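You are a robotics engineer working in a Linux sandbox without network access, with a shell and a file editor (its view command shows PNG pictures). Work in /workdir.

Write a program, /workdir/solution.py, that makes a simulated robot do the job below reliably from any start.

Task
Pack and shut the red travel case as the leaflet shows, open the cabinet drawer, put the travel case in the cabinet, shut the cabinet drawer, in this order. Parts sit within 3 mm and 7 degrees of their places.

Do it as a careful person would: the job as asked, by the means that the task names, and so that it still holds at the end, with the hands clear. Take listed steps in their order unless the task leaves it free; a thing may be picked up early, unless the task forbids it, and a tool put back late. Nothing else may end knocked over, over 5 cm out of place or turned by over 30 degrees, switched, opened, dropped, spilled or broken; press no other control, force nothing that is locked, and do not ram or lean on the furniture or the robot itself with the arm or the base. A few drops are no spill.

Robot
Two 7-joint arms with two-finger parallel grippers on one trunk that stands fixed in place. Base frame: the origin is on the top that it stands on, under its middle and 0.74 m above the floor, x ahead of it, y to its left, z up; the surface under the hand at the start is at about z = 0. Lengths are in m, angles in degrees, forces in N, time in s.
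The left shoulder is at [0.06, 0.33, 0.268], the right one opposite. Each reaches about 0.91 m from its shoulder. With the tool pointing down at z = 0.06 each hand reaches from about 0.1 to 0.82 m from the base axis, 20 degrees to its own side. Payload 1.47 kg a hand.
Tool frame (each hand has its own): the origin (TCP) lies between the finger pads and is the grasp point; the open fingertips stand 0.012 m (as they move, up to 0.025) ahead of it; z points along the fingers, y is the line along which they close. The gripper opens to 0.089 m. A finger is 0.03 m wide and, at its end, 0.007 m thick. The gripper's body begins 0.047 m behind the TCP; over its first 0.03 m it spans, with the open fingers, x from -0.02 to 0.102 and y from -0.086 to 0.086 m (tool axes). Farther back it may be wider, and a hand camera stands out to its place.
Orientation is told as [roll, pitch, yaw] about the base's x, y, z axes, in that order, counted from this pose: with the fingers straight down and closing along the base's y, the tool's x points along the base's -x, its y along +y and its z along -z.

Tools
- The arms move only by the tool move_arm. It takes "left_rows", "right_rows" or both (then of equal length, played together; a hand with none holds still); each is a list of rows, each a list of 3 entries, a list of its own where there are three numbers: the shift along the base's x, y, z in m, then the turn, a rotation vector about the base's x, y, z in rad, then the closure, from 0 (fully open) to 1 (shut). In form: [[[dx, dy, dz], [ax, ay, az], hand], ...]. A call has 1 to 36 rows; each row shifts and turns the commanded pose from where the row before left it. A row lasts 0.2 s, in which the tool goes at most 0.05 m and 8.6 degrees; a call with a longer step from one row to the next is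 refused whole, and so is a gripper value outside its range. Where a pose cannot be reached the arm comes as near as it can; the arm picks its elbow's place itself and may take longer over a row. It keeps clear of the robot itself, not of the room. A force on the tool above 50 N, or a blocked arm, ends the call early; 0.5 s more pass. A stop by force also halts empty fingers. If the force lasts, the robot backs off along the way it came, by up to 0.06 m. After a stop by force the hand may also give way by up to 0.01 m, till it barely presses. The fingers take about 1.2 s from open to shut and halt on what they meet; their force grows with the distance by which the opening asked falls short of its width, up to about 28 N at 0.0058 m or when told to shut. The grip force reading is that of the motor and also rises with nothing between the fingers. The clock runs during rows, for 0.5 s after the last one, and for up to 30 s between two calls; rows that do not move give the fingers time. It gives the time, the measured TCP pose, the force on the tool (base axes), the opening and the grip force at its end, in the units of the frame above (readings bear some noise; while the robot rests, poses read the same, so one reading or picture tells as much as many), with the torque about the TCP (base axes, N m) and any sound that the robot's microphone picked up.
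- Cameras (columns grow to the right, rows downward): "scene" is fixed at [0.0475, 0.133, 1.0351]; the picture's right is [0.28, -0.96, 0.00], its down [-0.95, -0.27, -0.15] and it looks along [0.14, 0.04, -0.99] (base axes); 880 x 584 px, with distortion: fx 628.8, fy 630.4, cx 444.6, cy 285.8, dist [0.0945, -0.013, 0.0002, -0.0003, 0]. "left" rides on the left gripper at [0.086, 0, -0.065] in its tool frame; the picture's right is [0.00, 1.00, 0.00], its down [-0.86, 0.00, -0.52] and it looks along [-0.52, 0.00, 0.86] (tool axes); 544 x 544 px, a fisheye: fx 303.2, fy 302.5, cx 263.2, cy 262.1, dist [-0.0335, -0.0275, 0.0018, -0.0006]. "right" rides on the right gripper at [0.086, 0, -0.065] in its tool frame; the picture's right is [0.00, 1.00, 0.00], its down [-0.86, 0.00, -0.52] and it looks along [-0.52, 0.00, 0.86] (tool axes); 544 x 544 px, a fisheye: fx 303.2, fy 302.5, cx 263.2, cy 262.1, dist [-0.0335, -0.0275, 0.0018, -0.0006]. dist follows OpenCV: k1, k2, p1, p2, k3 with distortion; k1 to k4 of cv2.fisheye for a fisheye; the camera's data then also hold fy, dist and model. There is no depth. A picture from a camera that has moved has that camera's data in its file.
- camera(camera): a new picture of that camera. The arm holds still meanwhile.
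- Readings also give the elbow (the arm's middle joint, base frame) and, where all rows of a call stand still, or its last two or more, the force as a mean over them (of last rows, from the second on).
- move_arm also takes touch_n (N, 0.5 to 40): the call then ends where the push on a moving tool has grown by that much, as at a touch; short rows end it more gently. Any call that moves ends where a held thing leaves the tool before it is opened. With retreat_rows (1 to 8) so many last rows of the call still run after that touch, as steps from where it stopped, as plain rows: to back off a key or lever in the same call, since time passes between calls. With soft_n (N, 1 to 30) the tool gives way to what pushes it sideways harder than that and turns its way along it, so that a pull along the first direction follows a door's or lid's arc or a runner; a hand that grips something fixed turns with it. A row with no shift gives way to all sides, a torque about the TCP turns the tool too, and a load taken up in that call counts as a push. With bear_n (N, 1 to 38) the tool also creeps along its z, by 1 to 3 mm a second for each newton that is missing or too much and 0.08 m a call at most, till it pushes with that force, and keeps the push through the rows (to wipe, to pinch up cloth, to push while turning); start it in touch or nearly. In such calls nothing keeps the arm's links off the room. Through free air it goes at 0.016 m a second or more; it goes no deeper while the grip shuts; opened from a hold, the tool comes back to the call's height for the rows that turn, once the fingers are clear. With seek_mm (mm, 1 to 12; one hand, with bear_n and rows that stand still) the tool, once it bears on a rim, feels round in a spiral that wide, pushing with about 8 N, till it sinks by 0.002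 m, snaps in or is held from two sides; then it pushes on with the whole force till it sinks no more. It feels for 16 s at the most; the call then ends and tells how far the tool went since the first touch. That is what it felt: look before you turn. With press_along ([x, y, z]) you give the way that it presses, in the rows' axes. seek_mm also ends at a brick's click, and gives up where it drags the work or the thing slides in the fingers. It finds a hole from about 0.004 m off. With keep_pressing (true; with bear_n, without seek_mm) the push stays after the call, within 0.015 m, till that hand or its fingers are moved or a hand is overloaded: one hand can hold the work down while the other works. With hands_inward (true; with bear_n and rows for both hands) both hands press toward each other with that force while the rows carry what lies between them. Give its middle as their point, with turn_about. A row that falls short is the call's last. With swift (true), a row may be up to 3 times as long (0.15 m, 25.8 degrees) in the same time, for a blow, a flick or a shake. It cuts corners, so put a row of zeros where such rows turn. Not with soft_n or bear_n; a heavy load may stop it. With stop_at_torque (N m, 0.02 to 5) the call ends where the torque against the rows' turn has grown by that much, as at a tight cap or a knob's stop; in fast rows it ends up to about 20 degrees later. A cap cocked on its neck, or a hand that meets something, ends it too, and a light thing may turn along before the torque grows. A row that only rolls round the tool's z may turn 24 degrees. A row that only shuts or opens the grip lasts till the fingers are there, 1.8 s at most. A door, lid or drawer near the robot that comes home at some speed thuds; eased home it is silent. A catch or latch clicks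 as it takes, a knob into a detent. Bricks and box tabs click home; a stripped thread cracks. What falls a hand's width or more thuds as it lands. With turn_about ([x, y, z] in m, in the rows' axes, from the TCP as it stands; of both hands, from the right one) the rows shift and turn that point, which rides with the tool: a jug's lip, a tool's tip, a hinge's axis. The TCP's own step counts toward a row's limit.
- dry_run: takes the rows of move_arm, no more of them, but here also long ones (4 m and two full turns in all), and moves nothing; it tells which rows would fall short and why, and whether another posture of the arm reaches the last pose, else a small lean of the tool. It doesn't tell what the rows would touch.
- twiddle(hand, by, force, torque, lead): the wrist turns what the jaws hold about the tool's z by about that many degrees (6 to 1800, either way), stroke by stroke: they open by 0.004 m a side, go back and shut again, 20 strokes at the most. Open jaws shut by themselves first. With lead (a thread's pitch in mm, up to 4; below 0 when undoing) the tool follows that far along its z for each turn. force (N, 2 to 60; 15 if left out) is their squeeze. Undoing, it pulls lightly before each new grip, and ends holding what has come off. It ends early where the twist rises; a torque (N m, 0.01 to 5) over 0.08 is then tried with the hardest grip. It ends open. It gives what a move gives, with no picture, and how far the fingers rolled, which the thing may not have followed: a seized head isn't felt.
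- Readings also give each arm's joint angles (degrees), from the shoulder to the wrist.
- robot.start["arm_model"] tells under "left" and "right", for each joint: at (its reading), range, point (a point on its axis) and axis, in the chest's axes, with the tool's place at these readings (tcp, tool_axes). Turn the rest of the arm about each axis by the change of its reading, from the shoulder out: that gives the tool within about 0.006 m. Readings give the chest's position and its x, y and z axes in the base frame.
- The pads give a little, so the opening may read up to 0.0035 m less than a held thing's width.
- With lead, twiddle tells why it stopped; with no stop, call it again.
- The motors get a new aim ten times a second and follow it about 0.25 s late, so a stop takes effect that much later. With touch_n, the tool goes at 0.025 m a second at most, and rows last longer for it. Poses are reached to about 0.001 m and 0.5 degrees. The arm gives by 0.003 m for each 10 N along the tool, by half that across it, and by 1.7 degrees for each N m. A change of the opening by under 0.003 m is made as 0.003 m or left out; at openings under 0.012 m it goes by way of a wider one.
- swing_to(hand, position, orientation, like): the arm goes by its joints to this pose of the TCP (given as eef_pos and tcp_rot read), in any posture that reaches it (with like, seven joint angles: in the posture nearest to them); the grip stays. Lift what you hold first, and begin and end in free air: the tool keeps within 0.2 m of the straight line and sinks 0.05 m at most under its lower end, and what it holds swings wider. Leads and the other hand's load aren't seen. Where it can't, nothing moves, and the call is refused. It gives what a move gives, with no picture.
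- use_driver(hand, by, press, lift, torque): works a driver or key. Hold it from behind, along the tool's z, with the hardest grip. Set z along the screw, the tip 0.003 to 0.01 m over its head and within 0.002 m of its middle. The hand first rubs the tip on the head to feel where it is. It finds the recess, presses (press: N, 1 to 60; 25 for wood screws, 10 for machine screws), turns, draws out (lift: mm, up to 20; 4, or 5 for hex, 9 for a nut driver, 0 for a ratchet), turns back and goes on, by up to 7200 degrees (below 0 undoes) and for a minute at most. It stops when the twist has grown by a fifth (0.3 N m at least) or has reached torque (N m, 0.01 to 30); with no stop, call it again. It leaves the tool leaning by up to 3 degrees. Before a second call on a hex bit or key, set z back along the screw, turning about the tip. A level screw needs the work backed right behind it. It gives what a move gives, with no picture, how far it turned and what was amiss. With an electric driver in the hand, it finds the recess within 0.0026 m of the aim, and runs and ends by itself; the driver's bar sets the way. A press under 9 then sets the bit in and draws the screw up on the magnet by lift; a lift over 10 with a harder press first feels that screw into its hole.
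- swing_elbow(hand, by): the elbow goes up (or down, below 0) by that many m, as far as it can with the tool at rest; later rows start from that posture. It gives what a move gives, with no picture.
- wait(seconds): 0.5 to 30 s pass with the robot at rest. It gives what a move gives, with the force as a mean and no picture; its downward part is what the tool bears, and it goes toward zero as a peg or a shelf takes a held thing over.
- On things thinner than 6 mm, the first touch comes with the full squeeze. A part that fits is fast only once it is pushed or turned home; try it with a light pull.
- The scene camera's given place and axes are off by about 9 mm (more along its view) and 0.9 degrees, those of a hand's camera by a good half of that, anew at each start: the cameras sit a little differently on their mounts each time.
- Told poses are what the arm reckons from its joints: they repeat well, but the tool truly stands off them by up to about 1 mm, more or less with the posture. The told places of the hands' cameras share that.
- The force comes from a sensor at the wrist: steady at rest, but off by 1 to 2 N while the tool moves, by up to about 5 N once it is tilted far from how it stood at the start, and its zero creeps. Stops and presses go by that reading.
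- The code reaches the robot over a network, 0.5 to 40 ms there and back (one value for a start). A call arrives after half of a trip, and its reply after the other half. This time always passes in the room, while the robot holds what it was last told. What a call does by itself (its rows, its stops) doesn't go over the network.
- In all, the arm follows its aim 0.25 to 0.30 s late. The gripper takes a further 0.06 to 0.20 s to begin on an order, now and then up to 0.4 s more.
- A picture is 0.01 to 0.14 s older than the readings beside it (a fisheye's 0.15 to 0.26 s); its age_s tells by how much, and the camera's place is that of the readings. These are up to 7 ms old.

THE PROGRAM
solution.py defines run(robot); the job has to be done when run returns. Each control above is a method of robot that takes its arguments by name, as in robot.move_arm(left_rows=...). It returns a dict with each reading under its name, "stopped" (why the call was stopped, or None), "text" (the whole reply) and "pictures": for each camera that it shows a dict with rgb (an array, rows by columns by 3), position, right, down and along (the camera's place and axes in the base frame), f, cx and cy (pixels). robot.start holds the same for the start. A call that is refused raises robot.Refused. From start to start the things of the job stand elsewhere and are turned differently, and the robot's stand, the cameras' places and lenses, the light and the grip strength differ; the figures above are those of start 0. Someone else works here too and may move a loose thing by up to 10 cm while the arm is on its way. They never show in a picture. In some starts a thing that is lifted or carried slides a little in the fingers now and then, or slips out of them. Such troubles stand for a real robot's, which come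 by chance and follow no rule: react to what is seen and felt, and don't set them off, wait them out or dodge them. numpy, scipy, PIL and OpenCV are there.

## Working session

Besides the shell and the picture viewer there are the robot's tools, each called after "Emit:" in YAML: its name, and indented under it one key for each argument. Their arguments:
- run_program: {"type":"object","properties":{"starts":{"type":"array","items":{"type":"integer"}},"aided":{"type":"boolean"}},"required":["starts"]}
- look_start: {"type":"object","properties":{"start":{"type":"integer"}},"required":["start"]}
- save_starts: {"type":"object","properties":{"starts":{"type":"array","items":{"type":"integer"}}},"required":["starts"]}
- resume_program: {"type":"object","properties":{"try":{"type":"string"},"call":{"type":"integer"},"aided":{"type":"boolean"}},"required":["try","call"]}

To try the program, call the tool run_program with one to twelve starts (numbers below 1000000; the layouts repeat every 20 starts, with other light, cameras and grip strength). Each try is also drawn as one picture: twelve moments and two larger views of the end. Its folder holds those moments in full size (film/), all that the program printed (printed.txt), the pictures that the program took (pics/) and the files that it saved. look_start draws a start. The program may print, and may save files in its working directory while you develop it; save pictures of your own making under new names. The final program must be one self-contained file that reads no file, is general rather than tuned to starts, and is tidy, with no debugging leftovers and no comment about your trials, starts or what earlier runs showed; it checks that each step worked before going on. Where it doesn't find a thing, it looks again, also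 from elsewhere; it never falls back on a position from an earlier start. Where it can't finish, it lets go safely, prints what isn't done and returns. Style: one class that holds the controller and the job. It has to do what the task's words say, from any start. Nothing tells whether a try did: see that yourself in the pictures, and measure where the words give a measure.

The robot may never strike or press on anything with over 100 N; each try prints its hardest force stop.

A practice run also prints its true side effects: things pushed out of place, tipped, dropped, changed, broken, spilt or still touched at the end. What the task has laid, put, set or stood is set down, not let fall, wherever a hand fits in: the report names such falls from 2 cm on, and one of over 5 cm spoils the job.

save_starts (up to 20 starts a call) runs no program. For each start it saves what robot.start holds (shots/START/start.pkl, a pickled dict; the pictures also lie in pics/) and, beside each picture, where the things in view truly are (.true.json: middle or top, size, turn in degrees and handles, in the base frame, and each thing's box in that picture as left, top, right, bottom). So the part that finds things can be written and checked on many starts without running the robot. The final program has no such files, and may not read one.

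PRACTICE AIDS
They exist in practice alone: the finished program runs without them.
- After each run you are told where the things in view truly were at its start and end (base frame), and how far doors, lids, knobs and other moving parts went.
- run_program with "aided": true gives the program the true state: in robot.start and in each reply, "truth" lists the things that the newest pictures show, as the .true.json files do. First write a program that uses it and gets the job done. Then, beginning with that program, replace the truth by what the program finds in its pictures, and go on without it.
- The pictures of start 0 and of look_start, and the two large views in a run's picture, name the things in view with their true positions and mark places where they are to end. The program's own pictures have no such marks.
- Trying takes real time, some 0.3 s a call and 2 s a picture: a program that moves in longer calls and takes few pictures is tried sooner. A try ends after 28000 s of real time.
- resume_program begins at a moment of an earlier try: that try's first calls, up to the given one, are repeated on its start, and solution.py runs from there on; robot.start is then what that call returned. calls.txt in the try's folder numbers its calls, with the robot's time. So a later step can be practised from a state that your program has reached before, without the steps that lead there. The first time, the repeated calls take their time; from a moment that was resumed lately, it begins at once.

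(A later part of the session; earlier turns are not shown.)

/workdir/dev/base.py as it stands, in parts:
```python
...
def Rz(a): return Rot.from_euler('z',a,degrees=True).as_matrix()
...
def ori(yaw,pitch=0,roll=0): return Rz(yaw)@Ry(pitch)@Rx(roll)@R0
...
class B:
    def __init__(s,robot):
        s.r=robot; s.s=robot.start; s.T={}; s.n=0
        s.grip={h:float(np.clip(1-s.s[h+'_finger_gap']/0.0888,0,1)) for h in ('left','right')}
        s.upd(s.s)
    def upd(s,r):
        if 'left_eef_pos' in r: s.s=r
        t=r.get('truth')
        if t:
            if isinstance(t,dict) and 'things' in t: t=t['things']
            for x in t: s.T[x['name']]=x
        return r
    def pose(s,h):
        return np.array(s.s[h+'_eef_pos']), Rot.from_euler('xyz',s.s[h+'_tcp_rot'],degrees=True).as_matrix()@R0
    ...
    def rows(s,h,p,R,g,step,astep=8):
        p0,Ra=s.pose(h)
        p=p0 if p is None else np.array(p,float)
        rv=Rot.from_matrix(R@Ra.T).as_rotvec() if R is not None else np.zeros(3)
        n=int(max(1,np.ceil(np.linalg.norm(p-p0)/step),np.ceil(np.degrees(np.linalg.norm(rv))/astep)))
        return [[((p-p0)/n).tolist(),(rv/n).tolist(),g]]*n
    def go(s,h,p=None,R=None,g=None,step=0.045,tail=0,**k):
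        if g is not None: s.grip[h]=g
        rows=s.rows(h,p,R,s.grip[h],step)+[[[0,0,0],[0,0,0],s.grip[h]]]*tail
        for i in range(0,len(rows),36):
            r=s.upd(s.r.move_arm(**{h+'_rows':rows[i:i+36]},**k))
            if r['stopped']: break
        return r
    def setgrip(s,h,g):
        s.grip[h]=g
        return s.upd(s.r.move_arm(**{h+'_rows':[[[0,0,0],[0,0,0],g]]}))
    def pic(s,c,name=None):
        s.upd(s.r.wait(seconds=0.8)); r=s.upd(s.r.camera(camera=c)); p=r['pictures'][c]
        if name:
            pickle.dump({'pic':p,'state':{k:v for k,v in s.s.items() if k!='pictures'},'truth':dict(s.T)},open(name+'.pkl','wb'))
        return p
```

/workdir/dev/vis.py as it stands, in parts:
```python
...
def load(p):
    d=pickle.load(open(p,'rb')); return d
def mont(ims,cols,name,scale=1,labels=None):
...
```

View /workdir/v/a.png

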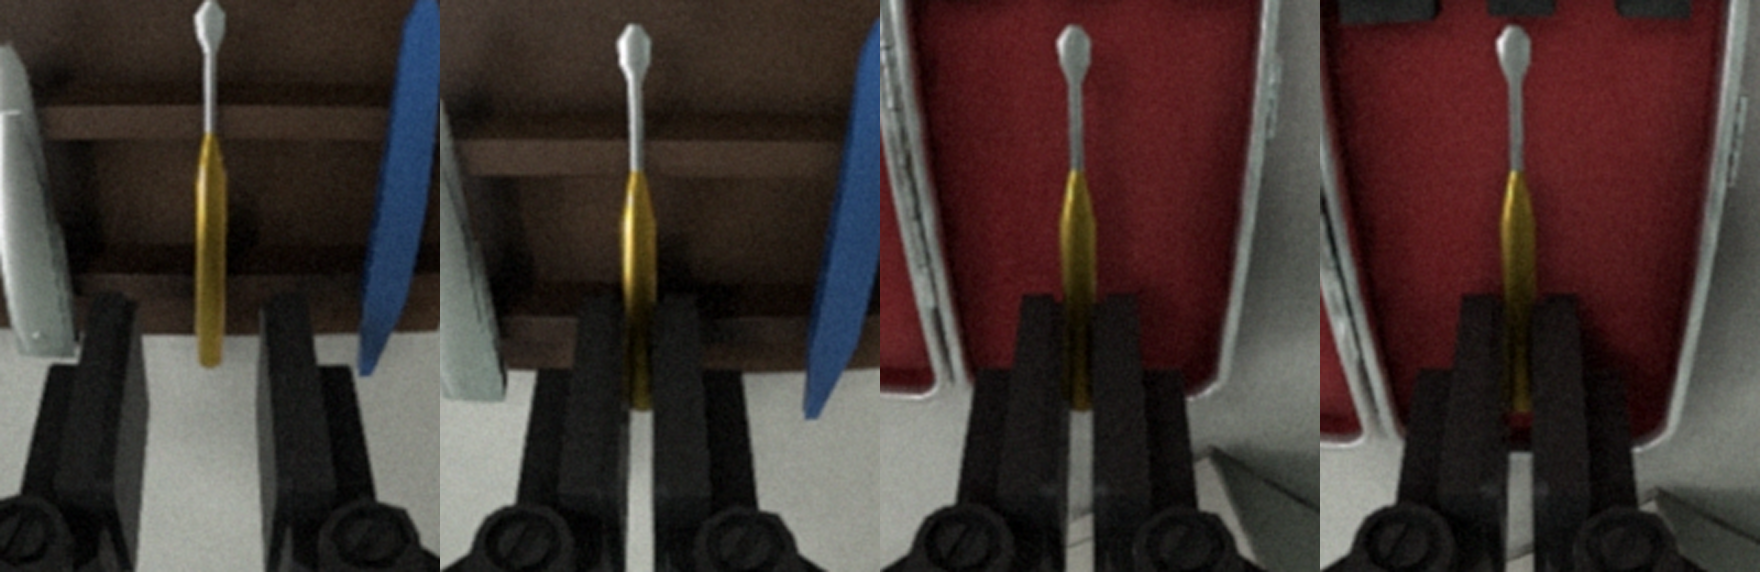

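```bash
cd /workdir; tail -3 runs/006_start1/calls.txt; cat > dev/e4.py <<'EOF'
def run(robot):
    b=B(robot); h='right'; b.grip[h]=1
    C=np.array([0.3434,-0.0373,0]); cy=-35.2
    cp=lambda x,y,z: C+Rz(cy)@np.array([x,y,z])/1000
    loc=lambda: (Rz(-cy)@(b.pose(h)[0]-C)*1000).round(2)
    def rel(d,n=1,**k):
        b.upd(robot.move_arm(right_rows=[[(Rz(cy)@np.array(d)/1000/n).tolist(),[0,0,0],1]]*n,**k)); a=loc(); F=Rz(-cy)@b.s[h+'_ft_force']
        b.upd(robot.wait(seconds=0.6)); print(d,a,loc(),b.s[h+'_tcp_rot'],F.round(1),(Rz(-cy)@b.s[h+'_ft_force']).round(1),bool(b.s['stopped']))
    print(loc())
    for d in [[0,0,3],[0,0,0],[0,0,0],[0,.3,0],[0,.3,0],[0,.3,0],[0,-.5,0],[0,-.5,0],[0,-.5,0],[0.5,0,0],[-.5,0,0],[0,0,20],[0,0,-20],[0,0,0]]: rel(d)
    l=loc(); rel([0,28.8-l[1],32.2-l[2]])
    for i in range(9):
        rel([-4,0,0],4)
        if i%2==0:
            b.pic(h,'p%d'%i); print([b.T[k].get(j) for k,j in [('travel case','centre'),('brass ear pick','centre'),('brass ear pick elastic','now')]])
EOF
cat dev/base.py dev/e4.py > solution.py
```

```text
88 115.2 s move_arm
89 116.5 s wait
90 116.5 s camera
```

Emit:
resume_program:
  try: "006_start1"
  call: 89
  aided: true

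```text
start 1: the program ran to its end; ended at 172 s after 58 calls; force stops 0; side effects: mc pick is still touched; picture: runs/007_start1/film.png
truly, at the start (base frame, m): travel case middle [0.329, -0.061, 0.007], turned -35.0 degrees; knurled cuticle pusher middle [0.241, -0.252, 0.02], turned -59.0 degrees; brass ear pick middle [0.323, -0.203, 0.02], turned -59.0 degrees; pocket nail file middle [0.268, -0.235, 0.02], turned -59.0 degrees; fingernail clipper middle [0.213, -0.268, 0.021], turned -59.0 degrees; slant tweezers middle [0.351, -0.186, 0.021], turned -59.0 degrees; toenail clipper middle [0.296, -0.219, 0.022], turned -59.0 degrees; cabinet drawer middle [0.328, 0.252, 0.034], slid to 0.0 (shut 0.0, open 0.135); one drawer cabinet middle [0.356, 0.257, 0.046], turned -81.0 degrees; knurled cuticle pusher elastic middle [0.353, 0.013, 0.009], slid to -0.0 (shut 0.0, open 0.004); brass ear pick elastic middle [0.343, -0.001, 0.009], slid to -0.0 (shut 0.0, open 0.004); travel case lid middle [0.361, -0.013, 0.004], turned to 180.0 degrees (shut 0.0, open 180.0); pocket nail file elastic middle [0.334, -0.014, 0.009], slid to -0.0 (shut 0.0, open 0.004); tool rest middle [0.282, -0.227, 0.009], turned -59.0 degrees; toenail clipper elastic middle [0.302, -0.061, 0.008], slid to -0.0 (shut 0.0, open 0.004); manicure leaflet middle [0.589, -0.24, 0.133], turned -81.0 degrees
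truly, at the end (base frame, m): travel case middle [0.326, -0.058, 0.007], turned -34.0 degrees; knurled cuticle pusher middle [0.241, -0.252, 0.02], turned -59.0 degrees; brass ear pick middle [0.351, -0.005, 0.009], turned -35.0 degrees; pocket nail file middle [0.268, -0.235, 0.02], turned -59.0 degrees; fingernail clipper middle [0.213, -0.268, 0.021], turned -59.0 degrees; slant tweezers middle [0.351, -0.186, 0.021], turned -59.0 degrees; toenail clipper middle [0.296, -0.219, 0.022], turned -59.0 degrees; cabinet drawer middle [0.328, 0.252, 0.034], slid to 0.0 (shut 0.0, open 0.135); travel case lid middle [0.359, -0.01, 0.004], turned to 180.0 degrees (shut 0.0, open 180.0); brass ear pick elastic middle [0.341, 0.002, 0.009], slid to -0.0 (shut 0.0, open 0.004); pocket nail file elastic middle [0.331, -0.011, 0.009], slid to -0.0 (shut 0.0, open 0.004); knurled cuticle pusher elastic middle [0.35, 0.016, 0.009], slid to -0.0 (shut 0.0, open 0.004); fingernail clipper elastic middle [0.317, -0.032, 0.007], slid to -0.0 (shut 0.0, open 0.004); slant tweezers elastic middle [0.308, -0.045, 0.007], slid to -0.0 (shut 0.0, open 0.004); toenail clipper elastic middle [0.299, -0.058, 0.008], slid to -0.0 (shut 0.0, open 0.004); tool rest middle [0.282, -0.227, 0.009], turned -59.0 degrees
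truly, parts that move: cabinet drawer slides from 0 (shut) to 135 (open) mm: 0 at the start, 0 to 0 on the way, 0 at the end; knurled cuticle pusher elastic slides from 0 (shut) to 4 (open) mm: -0 at the start, -0 to -0 on the way, -0 at the end; brass ear pick elastic slides from 0 (shut) to 4 (open) mm: -0 at the start, -0 to -0 on the way, -0 at the end; travel case lid turns from 0 (shut) to 180 (open) degrees: 180 at the start, 180 to 180.1 on the way, 180 at the end; pocket nail file elastic slides from 0 (shut) to 4 (open) mm: -0 at the start, -0 to -0 on the way, -0 at the end; toenail clipper elastic slides from 0 (shut) to 4 (open) mm: -0 at the start, -0 to -0 on the way, -0 at the end; slant tweezers elastic slides from 0 (shut) to 4 (open) mm: -0 at the start, -0 to -0 on the way, -0 at the end; fingernail clipper elastic slides from 0 (shut) to 4 (open) mm: -0 at the start, -0 to -0 on the way, -0 at the end
 35.2 ] [44.99 29.04 35.2 ] [0.0, -0.1, -35.3] [-0.1 -0.2 -0.2] [-0.2 -0.3 -0.1] False
[0, 0.3, 0] [44.87 30.43 34.7 ] [44.92 30.34 34.7 ] [0.0, -0.1, -35.3] [-0.2 -0.1 -0.1] [-0.2 -0.  -0.1] False
[0, -0.5, 0] [44.93 29.12 34.8 ] [44.95 29.26 34.9 ] [0.0, -0.1, -35.3] [-0.2 -0.  -0.1] [-0.3 -0.1 -0.2] False
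[0, -0.5, 0] [44.95 29.26 34.8 ] [44.95 29.26 34.8 ] [0.0, -0.1, -35.3] [-0.3 -0.1 -0.1] [-0.3 -0.1  0. ] False
[0, -0.5, 0] [45.2  28.21 34.7 ] [45.17 28.44 34.8 ] [0.0, -0.1, -35.3] [-0.2 -0.  -0.2] [-0.2 -0.2 -0.3] False
[0.5, 0, 0] [45.17 28.44 34.8 ] [45.17 28.44 34.8 ] [0.0, -0.1, -35.3] [-0.3 -0.1 -0.2] [-0.2 -0.2 -0.2] False
[-0.5, 0, 0] [45.17 28.44 34.8 ] [45.17 28.44 34.8 ] [0.0, -0.1, -35.3] [-0.2 -0.  -0.2] [-0.3 -0.1 -0.1] False
[0, 0, 20] [45.01 27.96 54.7 ] [45.03 28.46 54.7 ] [0.0, -0.1, -35.3] [-0.4 -0.  -0.2] [-0.1 -0.2 -0.3] False
[0, 0, -20] [45.46 28.03 34.5 ] [45.23 27.99 34.8 ] [0.0, -0.1, -35.3] [-0.2 -0.3  0.1] [-0.2 -0.1 -0.1] False
[0, 0, 0] [45.21 27.85 34.7 ] [45.21 27.85 34.7 ] [0.0, -0.1, -35.3] [-0.2 -0.2 -0.2] [-0.2 -0.  -0.1] False
[0, np.float64(0.9499999999999993), np.float64(-2.5)] [45.12 29.38 32.7 ] [45.09 29.24 32.7 ] [0.0, -0.1, -35.3] [-0.2 -0.3  0.1] [-0.3 -0.3  0. ] False
[-4, 0, 0] [41.07 30.08 32.6 ] [41.19 29.91 32.5 ] [0.0, -0.1, -35.3] [ 0.  -0.2 -0.1] [-0.  -0.3  0. ] False
[[0.329, -0.06, 0.007], [0.377, -0.024, 0.009], -0.0]
[-4, 0, 0] [36.85 30.16 32.3 ] [36.99 30.13 32.2 ] [0.0, -0.1, -35.3] [-0.1 -0.2 -0.2] [-0.1 -0.3 -0.2] False
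[-4, 0, 0] [33.41 30.18 32.  ] [33.41 30.18 32.  ] [0.0, -0.1, -35.3] [ 0.  -0.2  0. ] [-0.  -0.3  0.1] False
[[0.329, -0.06, 0.007], [0.371, -0.02, 0.009], -0.0]
[-4, 0, 0] [29.28 30.32 31.9 ] [29.42 30.3  31.9 ] [0.0, -0.1, -35.3] [-0.2 -0.4  0. ] [-0.2 -0.3  0. ] False
[-4, 0, 0] [24.63 29.61 31.9 ] [24.77 29.59 31.9 ] [0.0, -0.1, -35.3] [ 0.  -0.2 -0.1] [-0.1 -0.2  0. ] False
[[0.329, -0.06, 0.007], [0.363, -0.015, 0.009], -0.0]
[-4, 0, 0] [21.43 30.17 31.9 ] [21.65 30.2  31.9 ] [0.0, -0.1, -35.3] [-0.  -0.1  0.1] [-0.2 -0.2  0. ] False
[-4, 0, 0] [17.86 29.85 32.1 ] [17.8  29.93 32.1 ] [0.0, -0.1, -35.3] [-0.1 -0.1 -0.1] [-0.1 -0.2  0. ] False
[[0.329, -0.06, 0.007], [0.358, -0.011, 0.009], -0.0]
[-4, 0, 0] [13.57 30.38 32.2 ] [13.65 30.44 32.2 ] [0.0, -0.1, -35.3] [-0.1 -0.1 -0.1] [-0.  -0.1 -0.1] False
[-4, 0, 0] [ 8.99 30.45 31.9 ] [ 9.13 30.43 32.  ] [0.0, -0.1, -35.3] [-0.  -0.1 -0.2] [-0.2 -0.3 -0.1] False
[[0.326, -0.058, 0.007], [0.351, -0.005, 0.009], -0.0]
```

```bash
cd /workdir
python3 - <<'EOF'
s=open('dev/base.py').read()
s=s.replace("        s.upd(s.s)\n","        s.upd(s.s); s.cmd={h:s.pose(h) for h in ('left','right')}\n")
s=s.replace("        p0,Ra=s.pose(h)\n","        p0,Ra=s.cmd[h]\n")
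s=s.replace("        return [[((p-p0)/n)","        s.cmd[h]=(p,Ra if R is None else R)\n        return [[((p-p0)/n)")
s=s.replace("            if r['stopped']: break\n","            if r['stopped'] or 'short by' in r['text']:\n                if 'short by' in r['text']: print('SHORT',[l for l in r['text'].split('\\n') if 'short by' in l])\n                s.cmd[h]=s.pose(h); break\n")
open('dev/base.py','w').write(s)
EOF
cat > dev/e5.py <<'EOF'
def run(robot):
    b=B(robot); h='right'; b.grip[h]=1
    C=np.array([0.3434,-0.0373,0]); cy=-35.2
    cp=lambda x,y,z: C+Rz(cy)@np.array([x,y,z])/1000
    loc=lambda h=h: (Rz(-cy)@(b.pose(h)[0]-C)*1000).round(1)
    def st(tag,h=h,tr=False):
        b.upd(robot.wait(seconds=0.5)); print(tag,loc(h),(Rz(-cy)@b.s[h+'_ft_force']).round(1),end=' ')
        if tr:
            b.pic(h,tag); print([b.T[k].get(j) for k,j in [('travel case','centre'),('brass ear pick','centre'),('brass ear pick elastic','now')]],end='')
        print()
    b.go(h,cp(44,28.8,36),ori(cy,-3),tail=1); b.go(h,cp(44,28.8,30),step=0.0005,touch_n=1); st('touch',tr=True); z=loc()[2]
    b.go(h,cp(44,28.8,z-0.5)); st('press')
    b.go(h,cp(34,28.8,z-0.5),step=0.002); st('slide1',tr=True)
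    b.go(h,cp(24,28.8,z-1.0),step=0.002); st('slide2',tr=True)
    b.setgrip(h,0.84); b.go(h,cp(24,28.8,70)); st('up',tr=True); b.setgrip(h,1)
    b.go(h,cp(45,28.8,60),ori(cy-90))
    L='left'
    b.go(L,cp(-85,0,120),ori(cy,-25),g=0.35); b.go(L,cp(-81,0,45),tail=2); b.go(L,cp(-81,0,25),step=0.001,touch_n=3); st('hold',L)
    b.go(L,b.cmd[L][0]-[0,0,0.0025]); st('hold2',L,True); print(b.s['left_joint angles'])
    b.go(h,cp(52,28.8,32),step=0.01); st('down',tr=True)
    for x in [40,36,33,30,27,24,22]:
        b.go(h,cp(x,28.8,32),step=0.001); st('push%d'%x,tr=x in (33,22))
    b.go(h,cp(26,28.8,60)); b.pic('scene','sc')
EOF
cat dev/base.py dev/e5.py > solution.py
```

```text
(no output)
```

Emit:
resume_program:
  try: "006_start1"
  call: 89
  aided: true

```text
start 1: the program ran to its end; ended at 176 s after 55 calls; force stops 0; side effects: mc case is still touched; mc lid is still touched; picture: runs/008_start1/film.png
truly, at the start (base frame, m): travel case middle [0.329, -0.061, 0.007], turned -35.0 degrees; knurled cuticle pusher middle [0.241, -0.252, 0.02], turned -59.0 degrees; brass ear pick middle [0.323, -0.203, 0.02], turned -59.0 degrees; pocket nail file middle [0.268, -0.235, 0.02], turned -59.0 degrees; fingernail clipper middle [0.213, -0.268, 0.021], turned -59.0 degrees; slant tweezers middle [0.351, -0.186, 0.021], turned -59.0 degrees; toenail clipper middle [0.296, -0.219, 0.022], turned -59.0 degrees; cabinet drawer middle [0.328, 0.252, 0.034], slid to 0.0 (shut 0.0, open 0.135); one drawer cabinet middle [0.356, 0.257, 0.046], turned -81.0 degrees; knurled cuticle pusher elastic middle [0.353, 0.013, 0.009], slid to -0.0 (shut 0.0, open 0.004); brass ear pick elastic middle [0.343, -0.001, 0.009], slid to -0.0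 (shut 0.0, open 0.004); travel case lid middle [0.361, -0.013, 0.004], turned to 180.0 degrees (shut 0.0, open 180.0); pocket nail file elastic middle [0.334, -0.014, 0.009], slid to -0.0 (shut 0.0, open 0.004); tool rest middle [0.282, -0.227, 0.009], turned -59.0 degrees; toenail clipper elastic middle [0.302, -0.061, 0.008], slid to -0.0 (shut 0.0, open 0.004); manicure leaflet middle [0.589, -0.24, 0.133], turned -81.0 degrees
truly, at the end (base frame, m): travel case middle [0.328, -0.06, 0.007], turned -34.0 degrees; knurled cuticle pusher middle [0.241, -0.252, 0.02], turned -59.0 degrees; brass ear pick middle [0.344, -0.002, 0.009], turned -37.0 degrees; pocket nail file middle [0.268, -0.235, 0.02], turned -59.0 degrees; fingernail clipper middle [0.213, -0.268, 0.021], turned -59.0 degrees; slant tweezers middle [0.351, -0.186, 0.021], turned -59.0 degrees; toenail clipper middle [0.296, -0.219, 0.022], turned -59.0 degrees; cabinet drawer middle [0.328, 0.252, 0.034], slid to 0.0 (shut 0.0, open 0.135); travel case lid middle [0.36, -0.012, 0.004], turned to 180.0 degrees (shut 0.0, open 180.0); pocket nail file elastic middle [0.333, -0.013, 0.009], slid to -0.0 (shut 0.0, open 0.004); fingernail clipper elastic middle [0.319, -0.034, 0.007], slid to -0.0 (shut 0.0, open 0.004); slant tweezers elastic middle [0.31, -0.047, 0.007], slid to -0.0 (shut 0.0, open 0.004); brass ear pick elastic middle [0.342, 0.0, 0.009], slid to 0.0003 (shut 0.0, open 0.004); knurled cuticle pusher elastic middle [0.351, 0.014, 0.009], slid to -0.0 (shut 0.0, open 0.004); toenail clipper elastic middle [0.301, -0.06, 0.008], slid to -0.0 (shut 0.0, open 0.004); tool rest middle [0.282, -0.227, 0.009], turned -59.0 degrees
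truly, parts that move: cabinet drawer slides from 0 (shut) to 135 (open) mm: 0 at the start, 0 to 0 on the way, 0 at the end; knurled cuticle pusher elastic slides from 0 (shut) to 4 (open) mm: -0 at the start, -0 to -0 on the way, -0 at the end; brass ear pick elastic slides from 0 (shut) to 4 (open) mm: -0 at the start, -0 to 0.3 on the way, 0.3 at the end; travel case lid turns from 0 (shut) to 180 (open) degrees: 180 at the start, 180 to 180 on the way, 180 at the end; pocket nail file elastic slides from 0 (shut) to 4 (open) mm: -0 at the start, -0 to -0 on the way, -0 at the end; toenail clipper elastic slides from 0 (shut) to 4 (open) mm: -0 at the start, -0 to -0 on the way, -0 at the end; fingernail clipper elastic slides from 0 (shut) to 4 (open) mm: -0 at the start, -0 to -0 on the way, -0 at the end; slant tweezers elastic slides from 0 (shut) to 4 (open) mm: -0 at the start, -0 to -0 on the way, -0 at the end
touch [43.6 28.6 34.7] [ 0.1 -0.1  0.9] [[0.329, -0.06, 0.007], [0.379, -0.027, 0.011], -0.0]
press [43.6 28.6 34.7] [-0.2 -0.   1. ] 
slide1 [33.9 28.7 34.8] [-0.3 -0.2  0.4] [[0.327, -0.06, 0.007], [0.371, -0.022, 0.011], -0.0]
slide2 [23.2 29.4 34.6] [ 0.6 -0.   2.5] [[0.327, -0.06, 0.007], [0.363, -0.015, 0.011], -0.0]
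up [23.  29.  69.9] [-0.2 -0.1 -0.2] [[0.327, -0.06, 0.007], [0.362, -0.015, 0.009], -0.0]
hold [-80.7  -0.6  32.4] [0.2 0.1 0.4] 
hold2 [-80.6  -0.8  31.9] [-1.   0.6  5. ] [[0.328, -0.06, 0.007], [0.362, -0.016, 0.009], -0.0]
[-4.4, 10.9, 53.4, 150.9, -100.8, 14.0, -70.5]
down [51.3 29.1 33.1] [-0.2 -0.2 -0.1] [[0.328, -0.06, 0.007], [0.362, -0.016, 0.009], -0.0]
push40 [38.9 28.4 33. ] [-0.1 -0.1 -0.3] 
push36 [35.4 28.5 33.1] [-0.1 -0.1 -0.1] 
push33 [32.4 28.2 33.3] [-0.2 -0.2 -0.1] [[0.328, -0.06, 0.007], [0.352, -0.009, 0.009], -0.0]
push30 [29.1 29.2 33.4] [-0.1  0.1  0.3] 
push27 [26.4 28.7 33.5] [1.1 0.3 2.4] 
push24 [23.6 28.5 33.5] [ 1.5 -0.2  2.6] 
push22 [21.6 28.9 33.4] [ 1.3 -0.7  2.9] [[0.328, -0.06, 0.007], [0.345, -0.002, 0.009], 0.0002]
```

```bash
cd /workdir; ls runs/008_start1/film; python3 -c "
import cv2,glob
f=sorted(glob.glob('runs/008_start1/film/*'))
im=cv2.imread('runs/008_start1/film.png'); print(im.shape)
cv2.imwrite('v/a.png',cv2.resize(im,None,fx=0.7,fy=0.7,interpolation=cv2.INTER_AREA))
"
```

```text
00_115s.png
01_122s.png
02_128s.png
03_128s.png
04_136s.png
05_146s.png
06_157s.png
07_166s.png
08_176s.png
09_176s.png
10_176s.png
11_176s.png
(1000, 1280, 3)
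```

View /workdir/v/a.png

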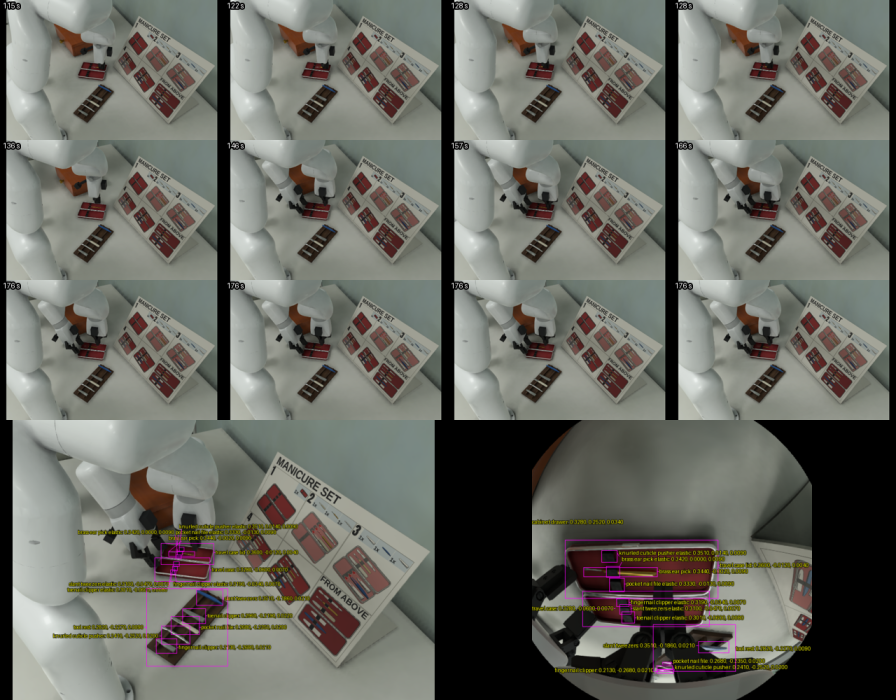

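```bash
cd /workdir; cat > dev/lay.py <<'EOF'
import json,pickle,numpy as np
def truth(i):
    T={}
    for c in ['scene','left','right']:
        for t in json.load(open(f'shots/{i}/pics/000_{c}.true.json'))['things']: T[t['name']]=t
    R=lambda a: np.array([[np.cos(np.radians(a)),-np.sin(np.radians(a))],[np.sin(np.radians(a)),np.cos(np.radians(a))]])
    o={}
    c=T['travel case']; o['case']=np.r_[c['centre'][:2]+R(c['yaw'])@[0,.0293],c['yaw']]
    c=T['pocket nail file']; o['rest']=np.r_[c['centre'][:2]+R(c['yaw'])@[0,.016],c['yaw']]
    d=T['cabinet drawer']; ax=np.array(d['axis'][:2]); ax/=np.linalg.norm(ax)
    if 'one drawer cabinet' in T: c=T['one drawer cabinet']; o['cab']=np.r_[c['centre'][:2],c['yaw']]
    else: o['cab']=np.r_[np.array(d['handles'][0][:2])-ax*.111,np.degrees(np.arctan2(ax[1],ax[0]))%360-270]
    o['knob']=np.array(d['handles'][0])
    if 'manicure leaflet' in T: c=T['manicure leaflet']; o['leaf']=np.r_[c['centre'][:2],c['yaw']]
    return o
if __name__=='__main__':
    import cv2,sys
    sys.path.insert(0,'dev'); from vis import mont
    ims=[]
    for i in range(20):
        o=truth(i); im=np.full((270,350,3),255,np.uint8); S=330
        px=lambda P: np.int32(np.c_[180-np.atleast_2d(P)[:,1]*S,250-np.atleast_2d(P)[:,0]*S])
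        def box(p,x0,x1,y0,y1,col,f=True):
            a=np.radians(p[2]); R=np.array([[np.cos(a),-np.sin(a)],[np.sin(a),np.cos(a)]])
            q=px(np.array([[x0,y0],[x1,y0],[x1,y1],[x0,y1]])@R.T+p[:2])
            cv2.fillPoly(im,[q],col) if f else cv2.polylines(im,[q],True,col)
        for v in np.arange(-.5,.8,.1): cv2.line(im,tuple(px([v,-1])[0]),tuple(px([v,1])[0]),(225,225,225)); cv2.line(im,tuple(px([-1,v])[0]),tuple(px([1,v])[0]),(225,225,225))
        box(o['case'],-.07,.07,-.057,.057,(200,0,0)); box(o['case'],-.027,-.017,-.057,.057,(0,0,0))
        box(o['rest'],-.04,.04,-.1,.1,(90,50,30)); box(o['cab'],-.129,.129,-.0935,.0935,(220,120,30)); box(o['cab'],-.12,.12,-.0935-.135,0,(220,120,30),False)
        if 'leaf' in o: box(o['leaf'],-.21,.21,-.0965,.0965,(160,160,160))
        for c,r in (([0,0],.05),([.06,.33],.065),([.06,-.33],.065)): cv2.circle(im,tuple(px(c)[0]),int(r*S),(0,0,0))
        cv2.putText(im,str(i),(3,20),0,.7,(0,0,0),2); cv2.rectangle(im,(0,0),(349,269),(0,0,0)); ims.append(im)
    mont(ims,5,'v/a.png')
EOF
python3 dev/lay.py; python3 - <<'EOF'
import pickle,numpy as np
from scipy.spatial.transform import Rotation as Rot
np.set_printoptions(precision=4,suppress=True,linewidth=200)
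for i in (0,1,7):
  s=pickle.load(open(f'/workdir/shots/{i}/start.pkl','rb'))
  for h in ('left','right'):
    m=s['arm_model'][h]; P=np.array(m['point']); A=np.array(m['axis']); A/=np.linalg.norm(A,axis=1)[:,None]; q=-np.radians(m['at'])
    R=np.eye(3); t=np.zeros(3); PP=[];AA=[]
    for j in range(7):
        p=R@P[j]+t; a=R@A[j]; PP.append(p); AA.append(a); Q=Rot.from_rotvec(a*q[j]).as_matrix(); R=Q@R; t=Q@(t-p)+p
    if i==0 or h=='right': print(h,np.array(PP).ravel(),np.array(AA).round(2).tolist(),R@m['tcp']+t,(R@np.array(m['tool_axes']).T).round(2).tolist())
EOF
```

```text
left [ 0.06    0.33    0.      0.06    0.33    0.      0.06    0.33    0.293   0.1125  0.33    0.293   0.035   0.33    0.6356  0.035   0.33    0.6356 -0.041   0.33    0.7325] [[0.0, 0.0, -1.0], [-0.0, 1.0, 0.0], [-0.0, -0.0, -1.0], [-0.0, 1.0, -0.0], [-0.0, 0.0, -1.0], [-0.0, 1.0, 0.0], [0.0, 0.0, -1.0]] [-0.041   0.3301  0.8823] [[-1.0, 0.0, -0.0], [-0.0, -1.0, -0.0], [-0.0, -0.0, 1.0]]
right [ 0.06   -0.33    0.      0.06   -0.33    0.      0.0601 -0.33    0.293   0.1125 -0.33    0.293   0.035  -0.33    0.6356  0.035  -0.33    0.6356 -0.0409 -0.3299  0.7325] [[0.0, 0.0, 1.0], [0.0, 1.0, 0.0], [0.0, 0.0, 1.0], [0.0, 1.0, -0.0], [0.0, 0.0, 1.0], [0.0, 1.0, -0.0], [-0.0, 0.0, 1.0]] [-0.0409 -0.3299  0.8823] [[-1.0, -0.0, -0.0], [0.0, -1.0, 0.0], [-0.0, 0.0, 1.0]]
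right [ 0.06   -0.33    0.      0.06   -0.33    0.      0.06   -0.33    0.293   0.1126 -0.33    0.2931  0.0351 -0.3299  0.6356  0.0351 -0.3299  0.6356 -0.0409 -0.33    0.7326] [[0.0, 0.0, 1.0], [-0.0, 1.0, 0.0], [0.0, 0.0, 1.0], [-0.0, 1.0, 0.0], [0.0, -0.0, 1.0], [-0.0, 1.0, -0.0], [0.0, 0.0, 1.0]] [-0.0408 -0.33    0.8824] [[-1.0, 0.0, 0.0], [-0.0, -1.0, 0.0], [0.0, 0.0, 1.0]]
right [ 0.06   -0.33    0.      0.06   -0.33    0.      0.06   -0.33    0.293   0.1125 -0.33    0.293   0.0349 -0.33    0.6354  0.0349 -0.33    0.6354 -0.0412 -0.33    0.7324] [[0.0, 0.0, 1.0], [-0.0, 1.0, 0.0], [-0.0, 0.0, 1.0], [-0.0, 1.0, -0.0], [-0.0, -0.0, 1.0], [-0.0, 1.0, 0.0], [-0.0, -0.0, 1.0]] [-0.0412 -0.33    0.8822] [[-1.0, 0.0, -0.0], [-0.0, -1.0, -0.0], [-0.0, -0.0, 1.0]]
```

View /workdir/v/a.png

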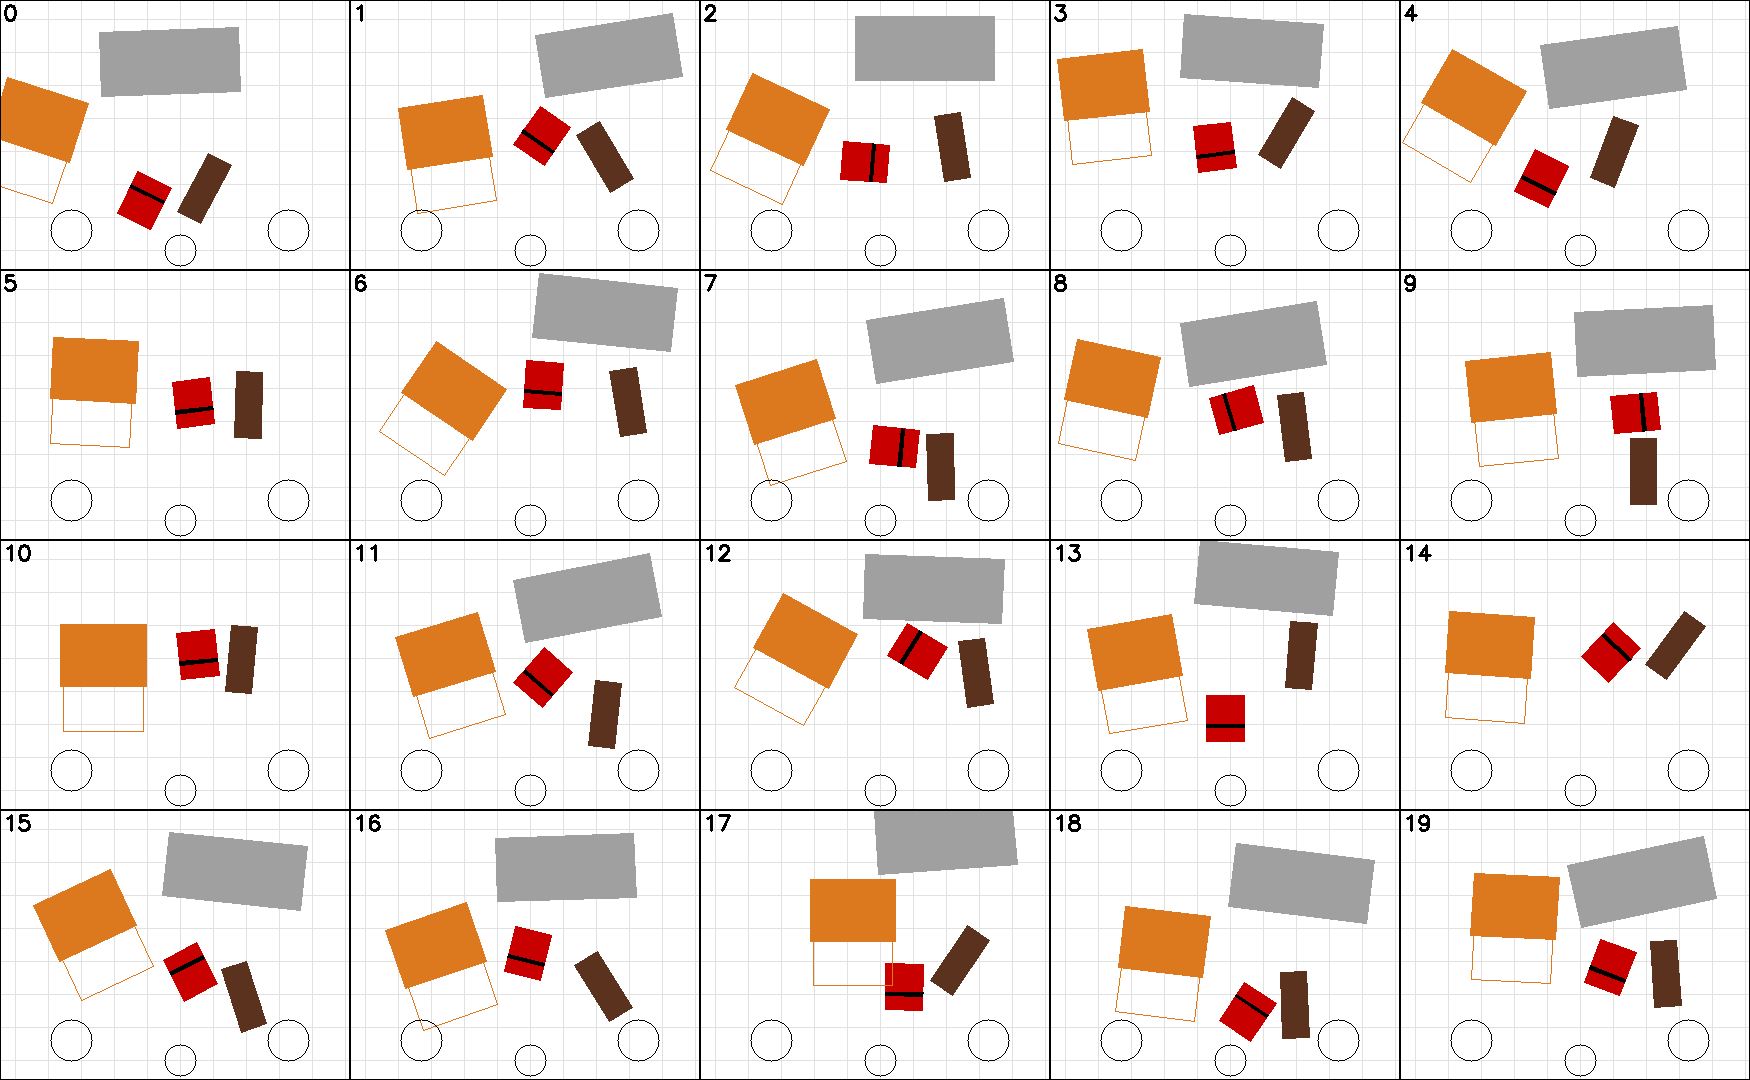

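```bash
cd /workdir
cat > dev/e6.py <<'EOF'
def run(robot):
    b=B(robot)
    def dry(h,p,R,g=0.8,full=False):
        p0,Ra=b.cmd[h]; rv=Rot.from_matrix(R@Ra.T).as_rotvec(); p=np.array(p)
        r=robot.dry_run(**{h+'_rows':[[(p+[0,0,0.1]-p0).tolist(),rv.tolist(),g],[[0,0,-0.1],[0,0,0],g]]})
        print(h,p,r['text'][:420].replace('\n',' | '), list(r.keys()) if full else '')
    b.go('left',[0.3,0.2,0.25]); 
    for i,p in enumerate([(0.067,-0.205),(0.10,-0.205),(0.13,-0.205),(0.156,-0.28),(0.19,-0.27),(0.09,-0.09),(0.15,0.0)]): dry('right',[*p,0.043],ori(-90),full=i==0)
    dry('right',[0.067,-0.205,0.043],ori(-90,-15))
    b.go('right',[0.35,-0.33,0.3])
    for p in [(0.067,-0.205),(0.10,-0.205),(0.156,-0.28)]: dry('left',[*p,0.043],ori(-90))
    for kw in [dict(hand='left',position=[0.067,-0.2,0.1],orientation=[0,0,-90]),dict(hand='left',position=[0.25,0.2,0.15],orientation=[0,0,90]),dict(hand='right',position=[0.1,-0.205,0.1],orientation=[0,0,-90])]:
        try:
            r=b.upd(robot.swing_to(**kw)); h=kw['hand']; print(kw,r['time'],r[h+'_eef_pos'],r[h+'_joint angles'],r['stopped'])
        except robot.Refused as e: print(kw,'REF',e)
    b.pic('scene')
EOF
cat dev/base.py dev/e6.py > solution.py
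```

```text
(no output)
```

Emit:
run_program:
  starts: [9]

```text
start 9: the program ran to its end; ended at 16 s after 18 calls; force stops 0; side effects: none; picture: runs/009_start9/film.png
truly, at the start (base frame, m): travel case middle [0.354, -0.166, 0.007], turned 95.0 degrees; knurled cuticle pusher middle [0.099, -0.192, 0.02], turned -90.0 degrees; brass ear pick middle [0.195, -0.192, 0.02], turned -90.0 degrees; pocket nail file middle [0.131, -0.192, 0.02], turned -90.0 degrees; fingernail clipper middle [0.067, -0.192, 0.021], turned -90.0 degrees; slant tweezers middle [0.227, -0.192, 0.021], turned -90.0 degrees; toenail clipper middle [0.163, -0.192, 0.022], turned -90.0 degrees; cabinet drawer middle [0.372, 0.206, 0.034], slid to 0.0 (shut 0.0, open 0.135); one drawer cabinet middle [0.401, 0.209, 0.046], turned -84.0 degrees; manicure leaflet middle [0.542, -0.197, 0.133], turned -87.0 degrees; toenail clipper elastic middle [0.371, -0.187, 0.008], slid to -0.0 (shut 0.0, open 0.004); slant tweezers elastic middle [0.355, -0.188, 0.007], slid to -0.0 (shut 0.0, open 0.004); fingernail clipper elastic middle [0.339, -0.19, 0.007], slid to -0.0 (shut 0.0, open 0.004); pocket nail file elastic middle [0.315, -0.192, 0.009], slid to -0.0 (shut 0.0, open 0.004); brass ear pick elastic middle [0.298, -0.194, 0.009], slid to -0.0 (shut 0.0, open 0.004); knurled cuticle pusher elastic middle [0.282, -0.195, 0.009], slid to -0.0 (shut 0.0, open 0.004)
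truly, at the end (base frame, m): travel case middle [0.354, -0.166, 0.007], turned 95.0 degrees; knurled cuticle pusher middle [0.099, -0.192, 0.02], turned -90.0 degrees; brass ear pick middle [0.195, -0.192, 0.02], turned -90.0 degrees; pocket nail file middle [0.131, -0.192, 0.02], turned -90.0 degrees; fingernail clipper middle [0.067, -0.192, 0.021], turned -90.0 degrees; slant tweezers middle [0.227, -0.192, 0.021], turned -90.0 degrees; toenail clipper middle [0.163, -0.192, 0.022], turned -90.0 degrees; cabinet drawer middle [0.372, 0.206, 0.034], slid to 0.0 (shut 0.0, open 0.135); tool rest middle [0.147, -0.192, 0.009], turned -90.0 degrees; one drawer cabinet middle [0.401, 0.209, 0.046], turned -84.0 degrees; knurled cuticle pusher elastic middle [0.282, -0.195, 0.009], slid to -0.0 (shut 0.0, open 0.004); brass ear pick elastic middle [0.298, -0.194, 0.009], slid to -0.0 (shut 0.0, open 0.004); travel case lid middle [0.296, -0.172, 0.004], turned to 180.0 degrees (shut 0.0, open 180.0); pocket nail file elastic middle [0.315, -0.192, 0.009], slid to -0.0 (shut 0.0, open 0.004); fingernail clipper elastic middle [0.339, -0.19, 0.007], slid to -0.0 (shut 0.0, open 0.004); slant tweezers elastic middle [0.355, -0.188, 0.007], slid to -0.0 (shut 0.0, open 0.004)
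truly, parts that move: cabinet drawer slides from 0 (shut) to 135 (open) mm: 0 at the start, 0 to 0 on the way, 0 at the end; toenail clipper elastic slides from 0 (shut) to 4 (open) mm: -0 at the start, -0 to -0 on the way, -0 at the end; slant tweezers elastic slides from 0 (shut) to 4 (open) mm: -0 at the start, -0 to -0 on the way, -0 at the end; fingernail clipper elastic slides from 0 (shut) to 4 (open) mm: -0 at the start, -0 to -0 on the way, -0 at the end; pocket nail file elastic slides from 0 (shut) to 4 (open) mm: -0 at the start, -0 to -0 on the way, -0 at the end; brass ear pick elastic slides from 0 (shut) to 4 (open) mm: -0 at the start, -0 to -0 on the way, -0 at the end; knurled cuticle pusher elastic slides from 0 (shut) to 4 (open) mm: -0 at the start, -0 to -0 on the way, -0 at the end; travel case lid turns from 0 (shut) to 180 (open) degrees: 180 at the start, 180 to 180 on the way, 180 at the end
right [ 0.067 -0.205  0.043] right hand would fall short: row 1, 2 (row 1: the arm would meet the robot's body; short by 0.113 m and 29.0 degrees; another posture of the arm reaches the last pose) ['stopped', 'text', 'right hand would fall short', 'pictures']
right [ 0.1   -0.205  0.043] right hand would fall short: row 2 (row 2: the arm would meet the robot's body; short by 0.094 m and 0.0 degrees; another posture of the arm reaches the last pose) 
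right [ 0.13  -0.205  0.043] right hand would fall short: row 2 (row 2: joint 2, 4 at its end (1 is at the shoulder); short by 0.051 m and 0.0 degrees; another posture of the arm reaches the last pose) 
right [ 0.156 -0.28   0.043] right hand would fall short: row 1, 2 (row 1: the arm would meet the robot's body; short by 0.049 m and 16.0 degrees; no clear posture reaches the last pose from here) 
right [ 0.19  -0.27   0.043] right hand would fall short: row 2 (row 2: joint 2, 4 at its end (1 is at the shoulder); short by 0.051 m and 0.0 degrees; no clear posture reaches the last pose from here; it does with the tool turned by [0.0, 15.0, 0.0] degrees about the base axes) 
right [ 0.09  -0.09   0.043] every row is in reach 
right [0.15  0.    0.043] every row is in reach 
right [ 0.067 -0.205  0.043] right hand would fall short: row 2 (row 2: the arm would meet the robot's body; short by 0.048 m and 0.0 degrees; another posture of the arm reaches the last pose) 
left [ 0.067 -0.205  0.043] left hand would fall short: row 1 (row 1: the arm would meet the other arm; short by 0.005 m and 1.0 degrees; another posture of the arm reaches the last pose) 
left [ 0.1   -0.205  0.043] every row is in reach 
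left [ 0.156 -0.28   0.043] left hand would fall short: row 1, 2 (row 1: the arm would meet the other arm; short by 0.031 m and 5.0 degrees; no clear posture reaches the last pose from here) 
{'hand': 'left', 'position': [0.067, -0.2, 0.1], 'orientation': [0, 0, -90]} 5.0 [0.0665, -0.2004, 0.0997] [33.1, 41.3, 65.6, 109.8, -44.1, 59.4, -151.6] None
{'hand': 'left', 'position': [0.25, 0.2, 0.15], 'orientation': [0, 0, 90]} 7.4 [0.2495, 0.2005, 0.1499] [21.1, -48.8, 13.9, 168.0, 12.2, 60.4, -65.4] None
{'hand': 'right', 'position': [0.1, -0.205, 0.1], 'orientation': [0, 0, -90]} 14.3 [0.1001, -0.2054, 0.1002] [41.4, -27.6, 21.1, 164.7, -165.8, -42.2, 139.6] None
```

```bash
cd /workdir; cat > dev/e7.py <<'EOF'
import time
def run(robot):
    b=B(robot)
    def ok(h,p,R,g=0.8):
        p0,Ra=b.cmd[h]; rv=Rot.from_matrix(R@Ra.T).as_rotvec(); p=np.array(p)
        t=robot.dry_run(**{h+'_rows':[[(p+[0,0,0.08]-p0).tolist(),rv.tolist(),g],[[0,0,-0.08],[0,0,0],g]]})['text']
        return 2 if 'every row' in t else 1 if 'another posture' in t else 0
    def scan(h,pitch=0,roll=0):
        for az in (20,55,90):
            out=[]
            for yaw in (-60,-90,-120):
                lo,hi=0.09,0.218
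                for _ in range(5):
                    d=(lo+hi)/2
                    if ok(h,[0.06+d*np.cos(np.radians(az)),-0.33+d*np.sin(np.radians(az)),0.043],ori(yaw,pitch,roll)): hi=d
                    else: lo=d
                out.append(round(hi*1000))
            print(h,pitch,roll,'az',az,out)
    b.go('left',[0.3,0.2,0.25],g=.8,tail=5); b.go('right',[0.33,-0.2,0.2],g=.8,tail=5); t=time.time()
    scan('right'); print(time.time()-t)
    b.go('right',[0.4,-0.33,0.35]); b.go('right',[0.25,-0.65,0.35],ori(-30)); print(b.s['right_joint angles']); scan('left')
    b.pic('scene','sc')
EOF
cat dev/base.py dev/e7.py > solution.py
```

```text
(no output)
```

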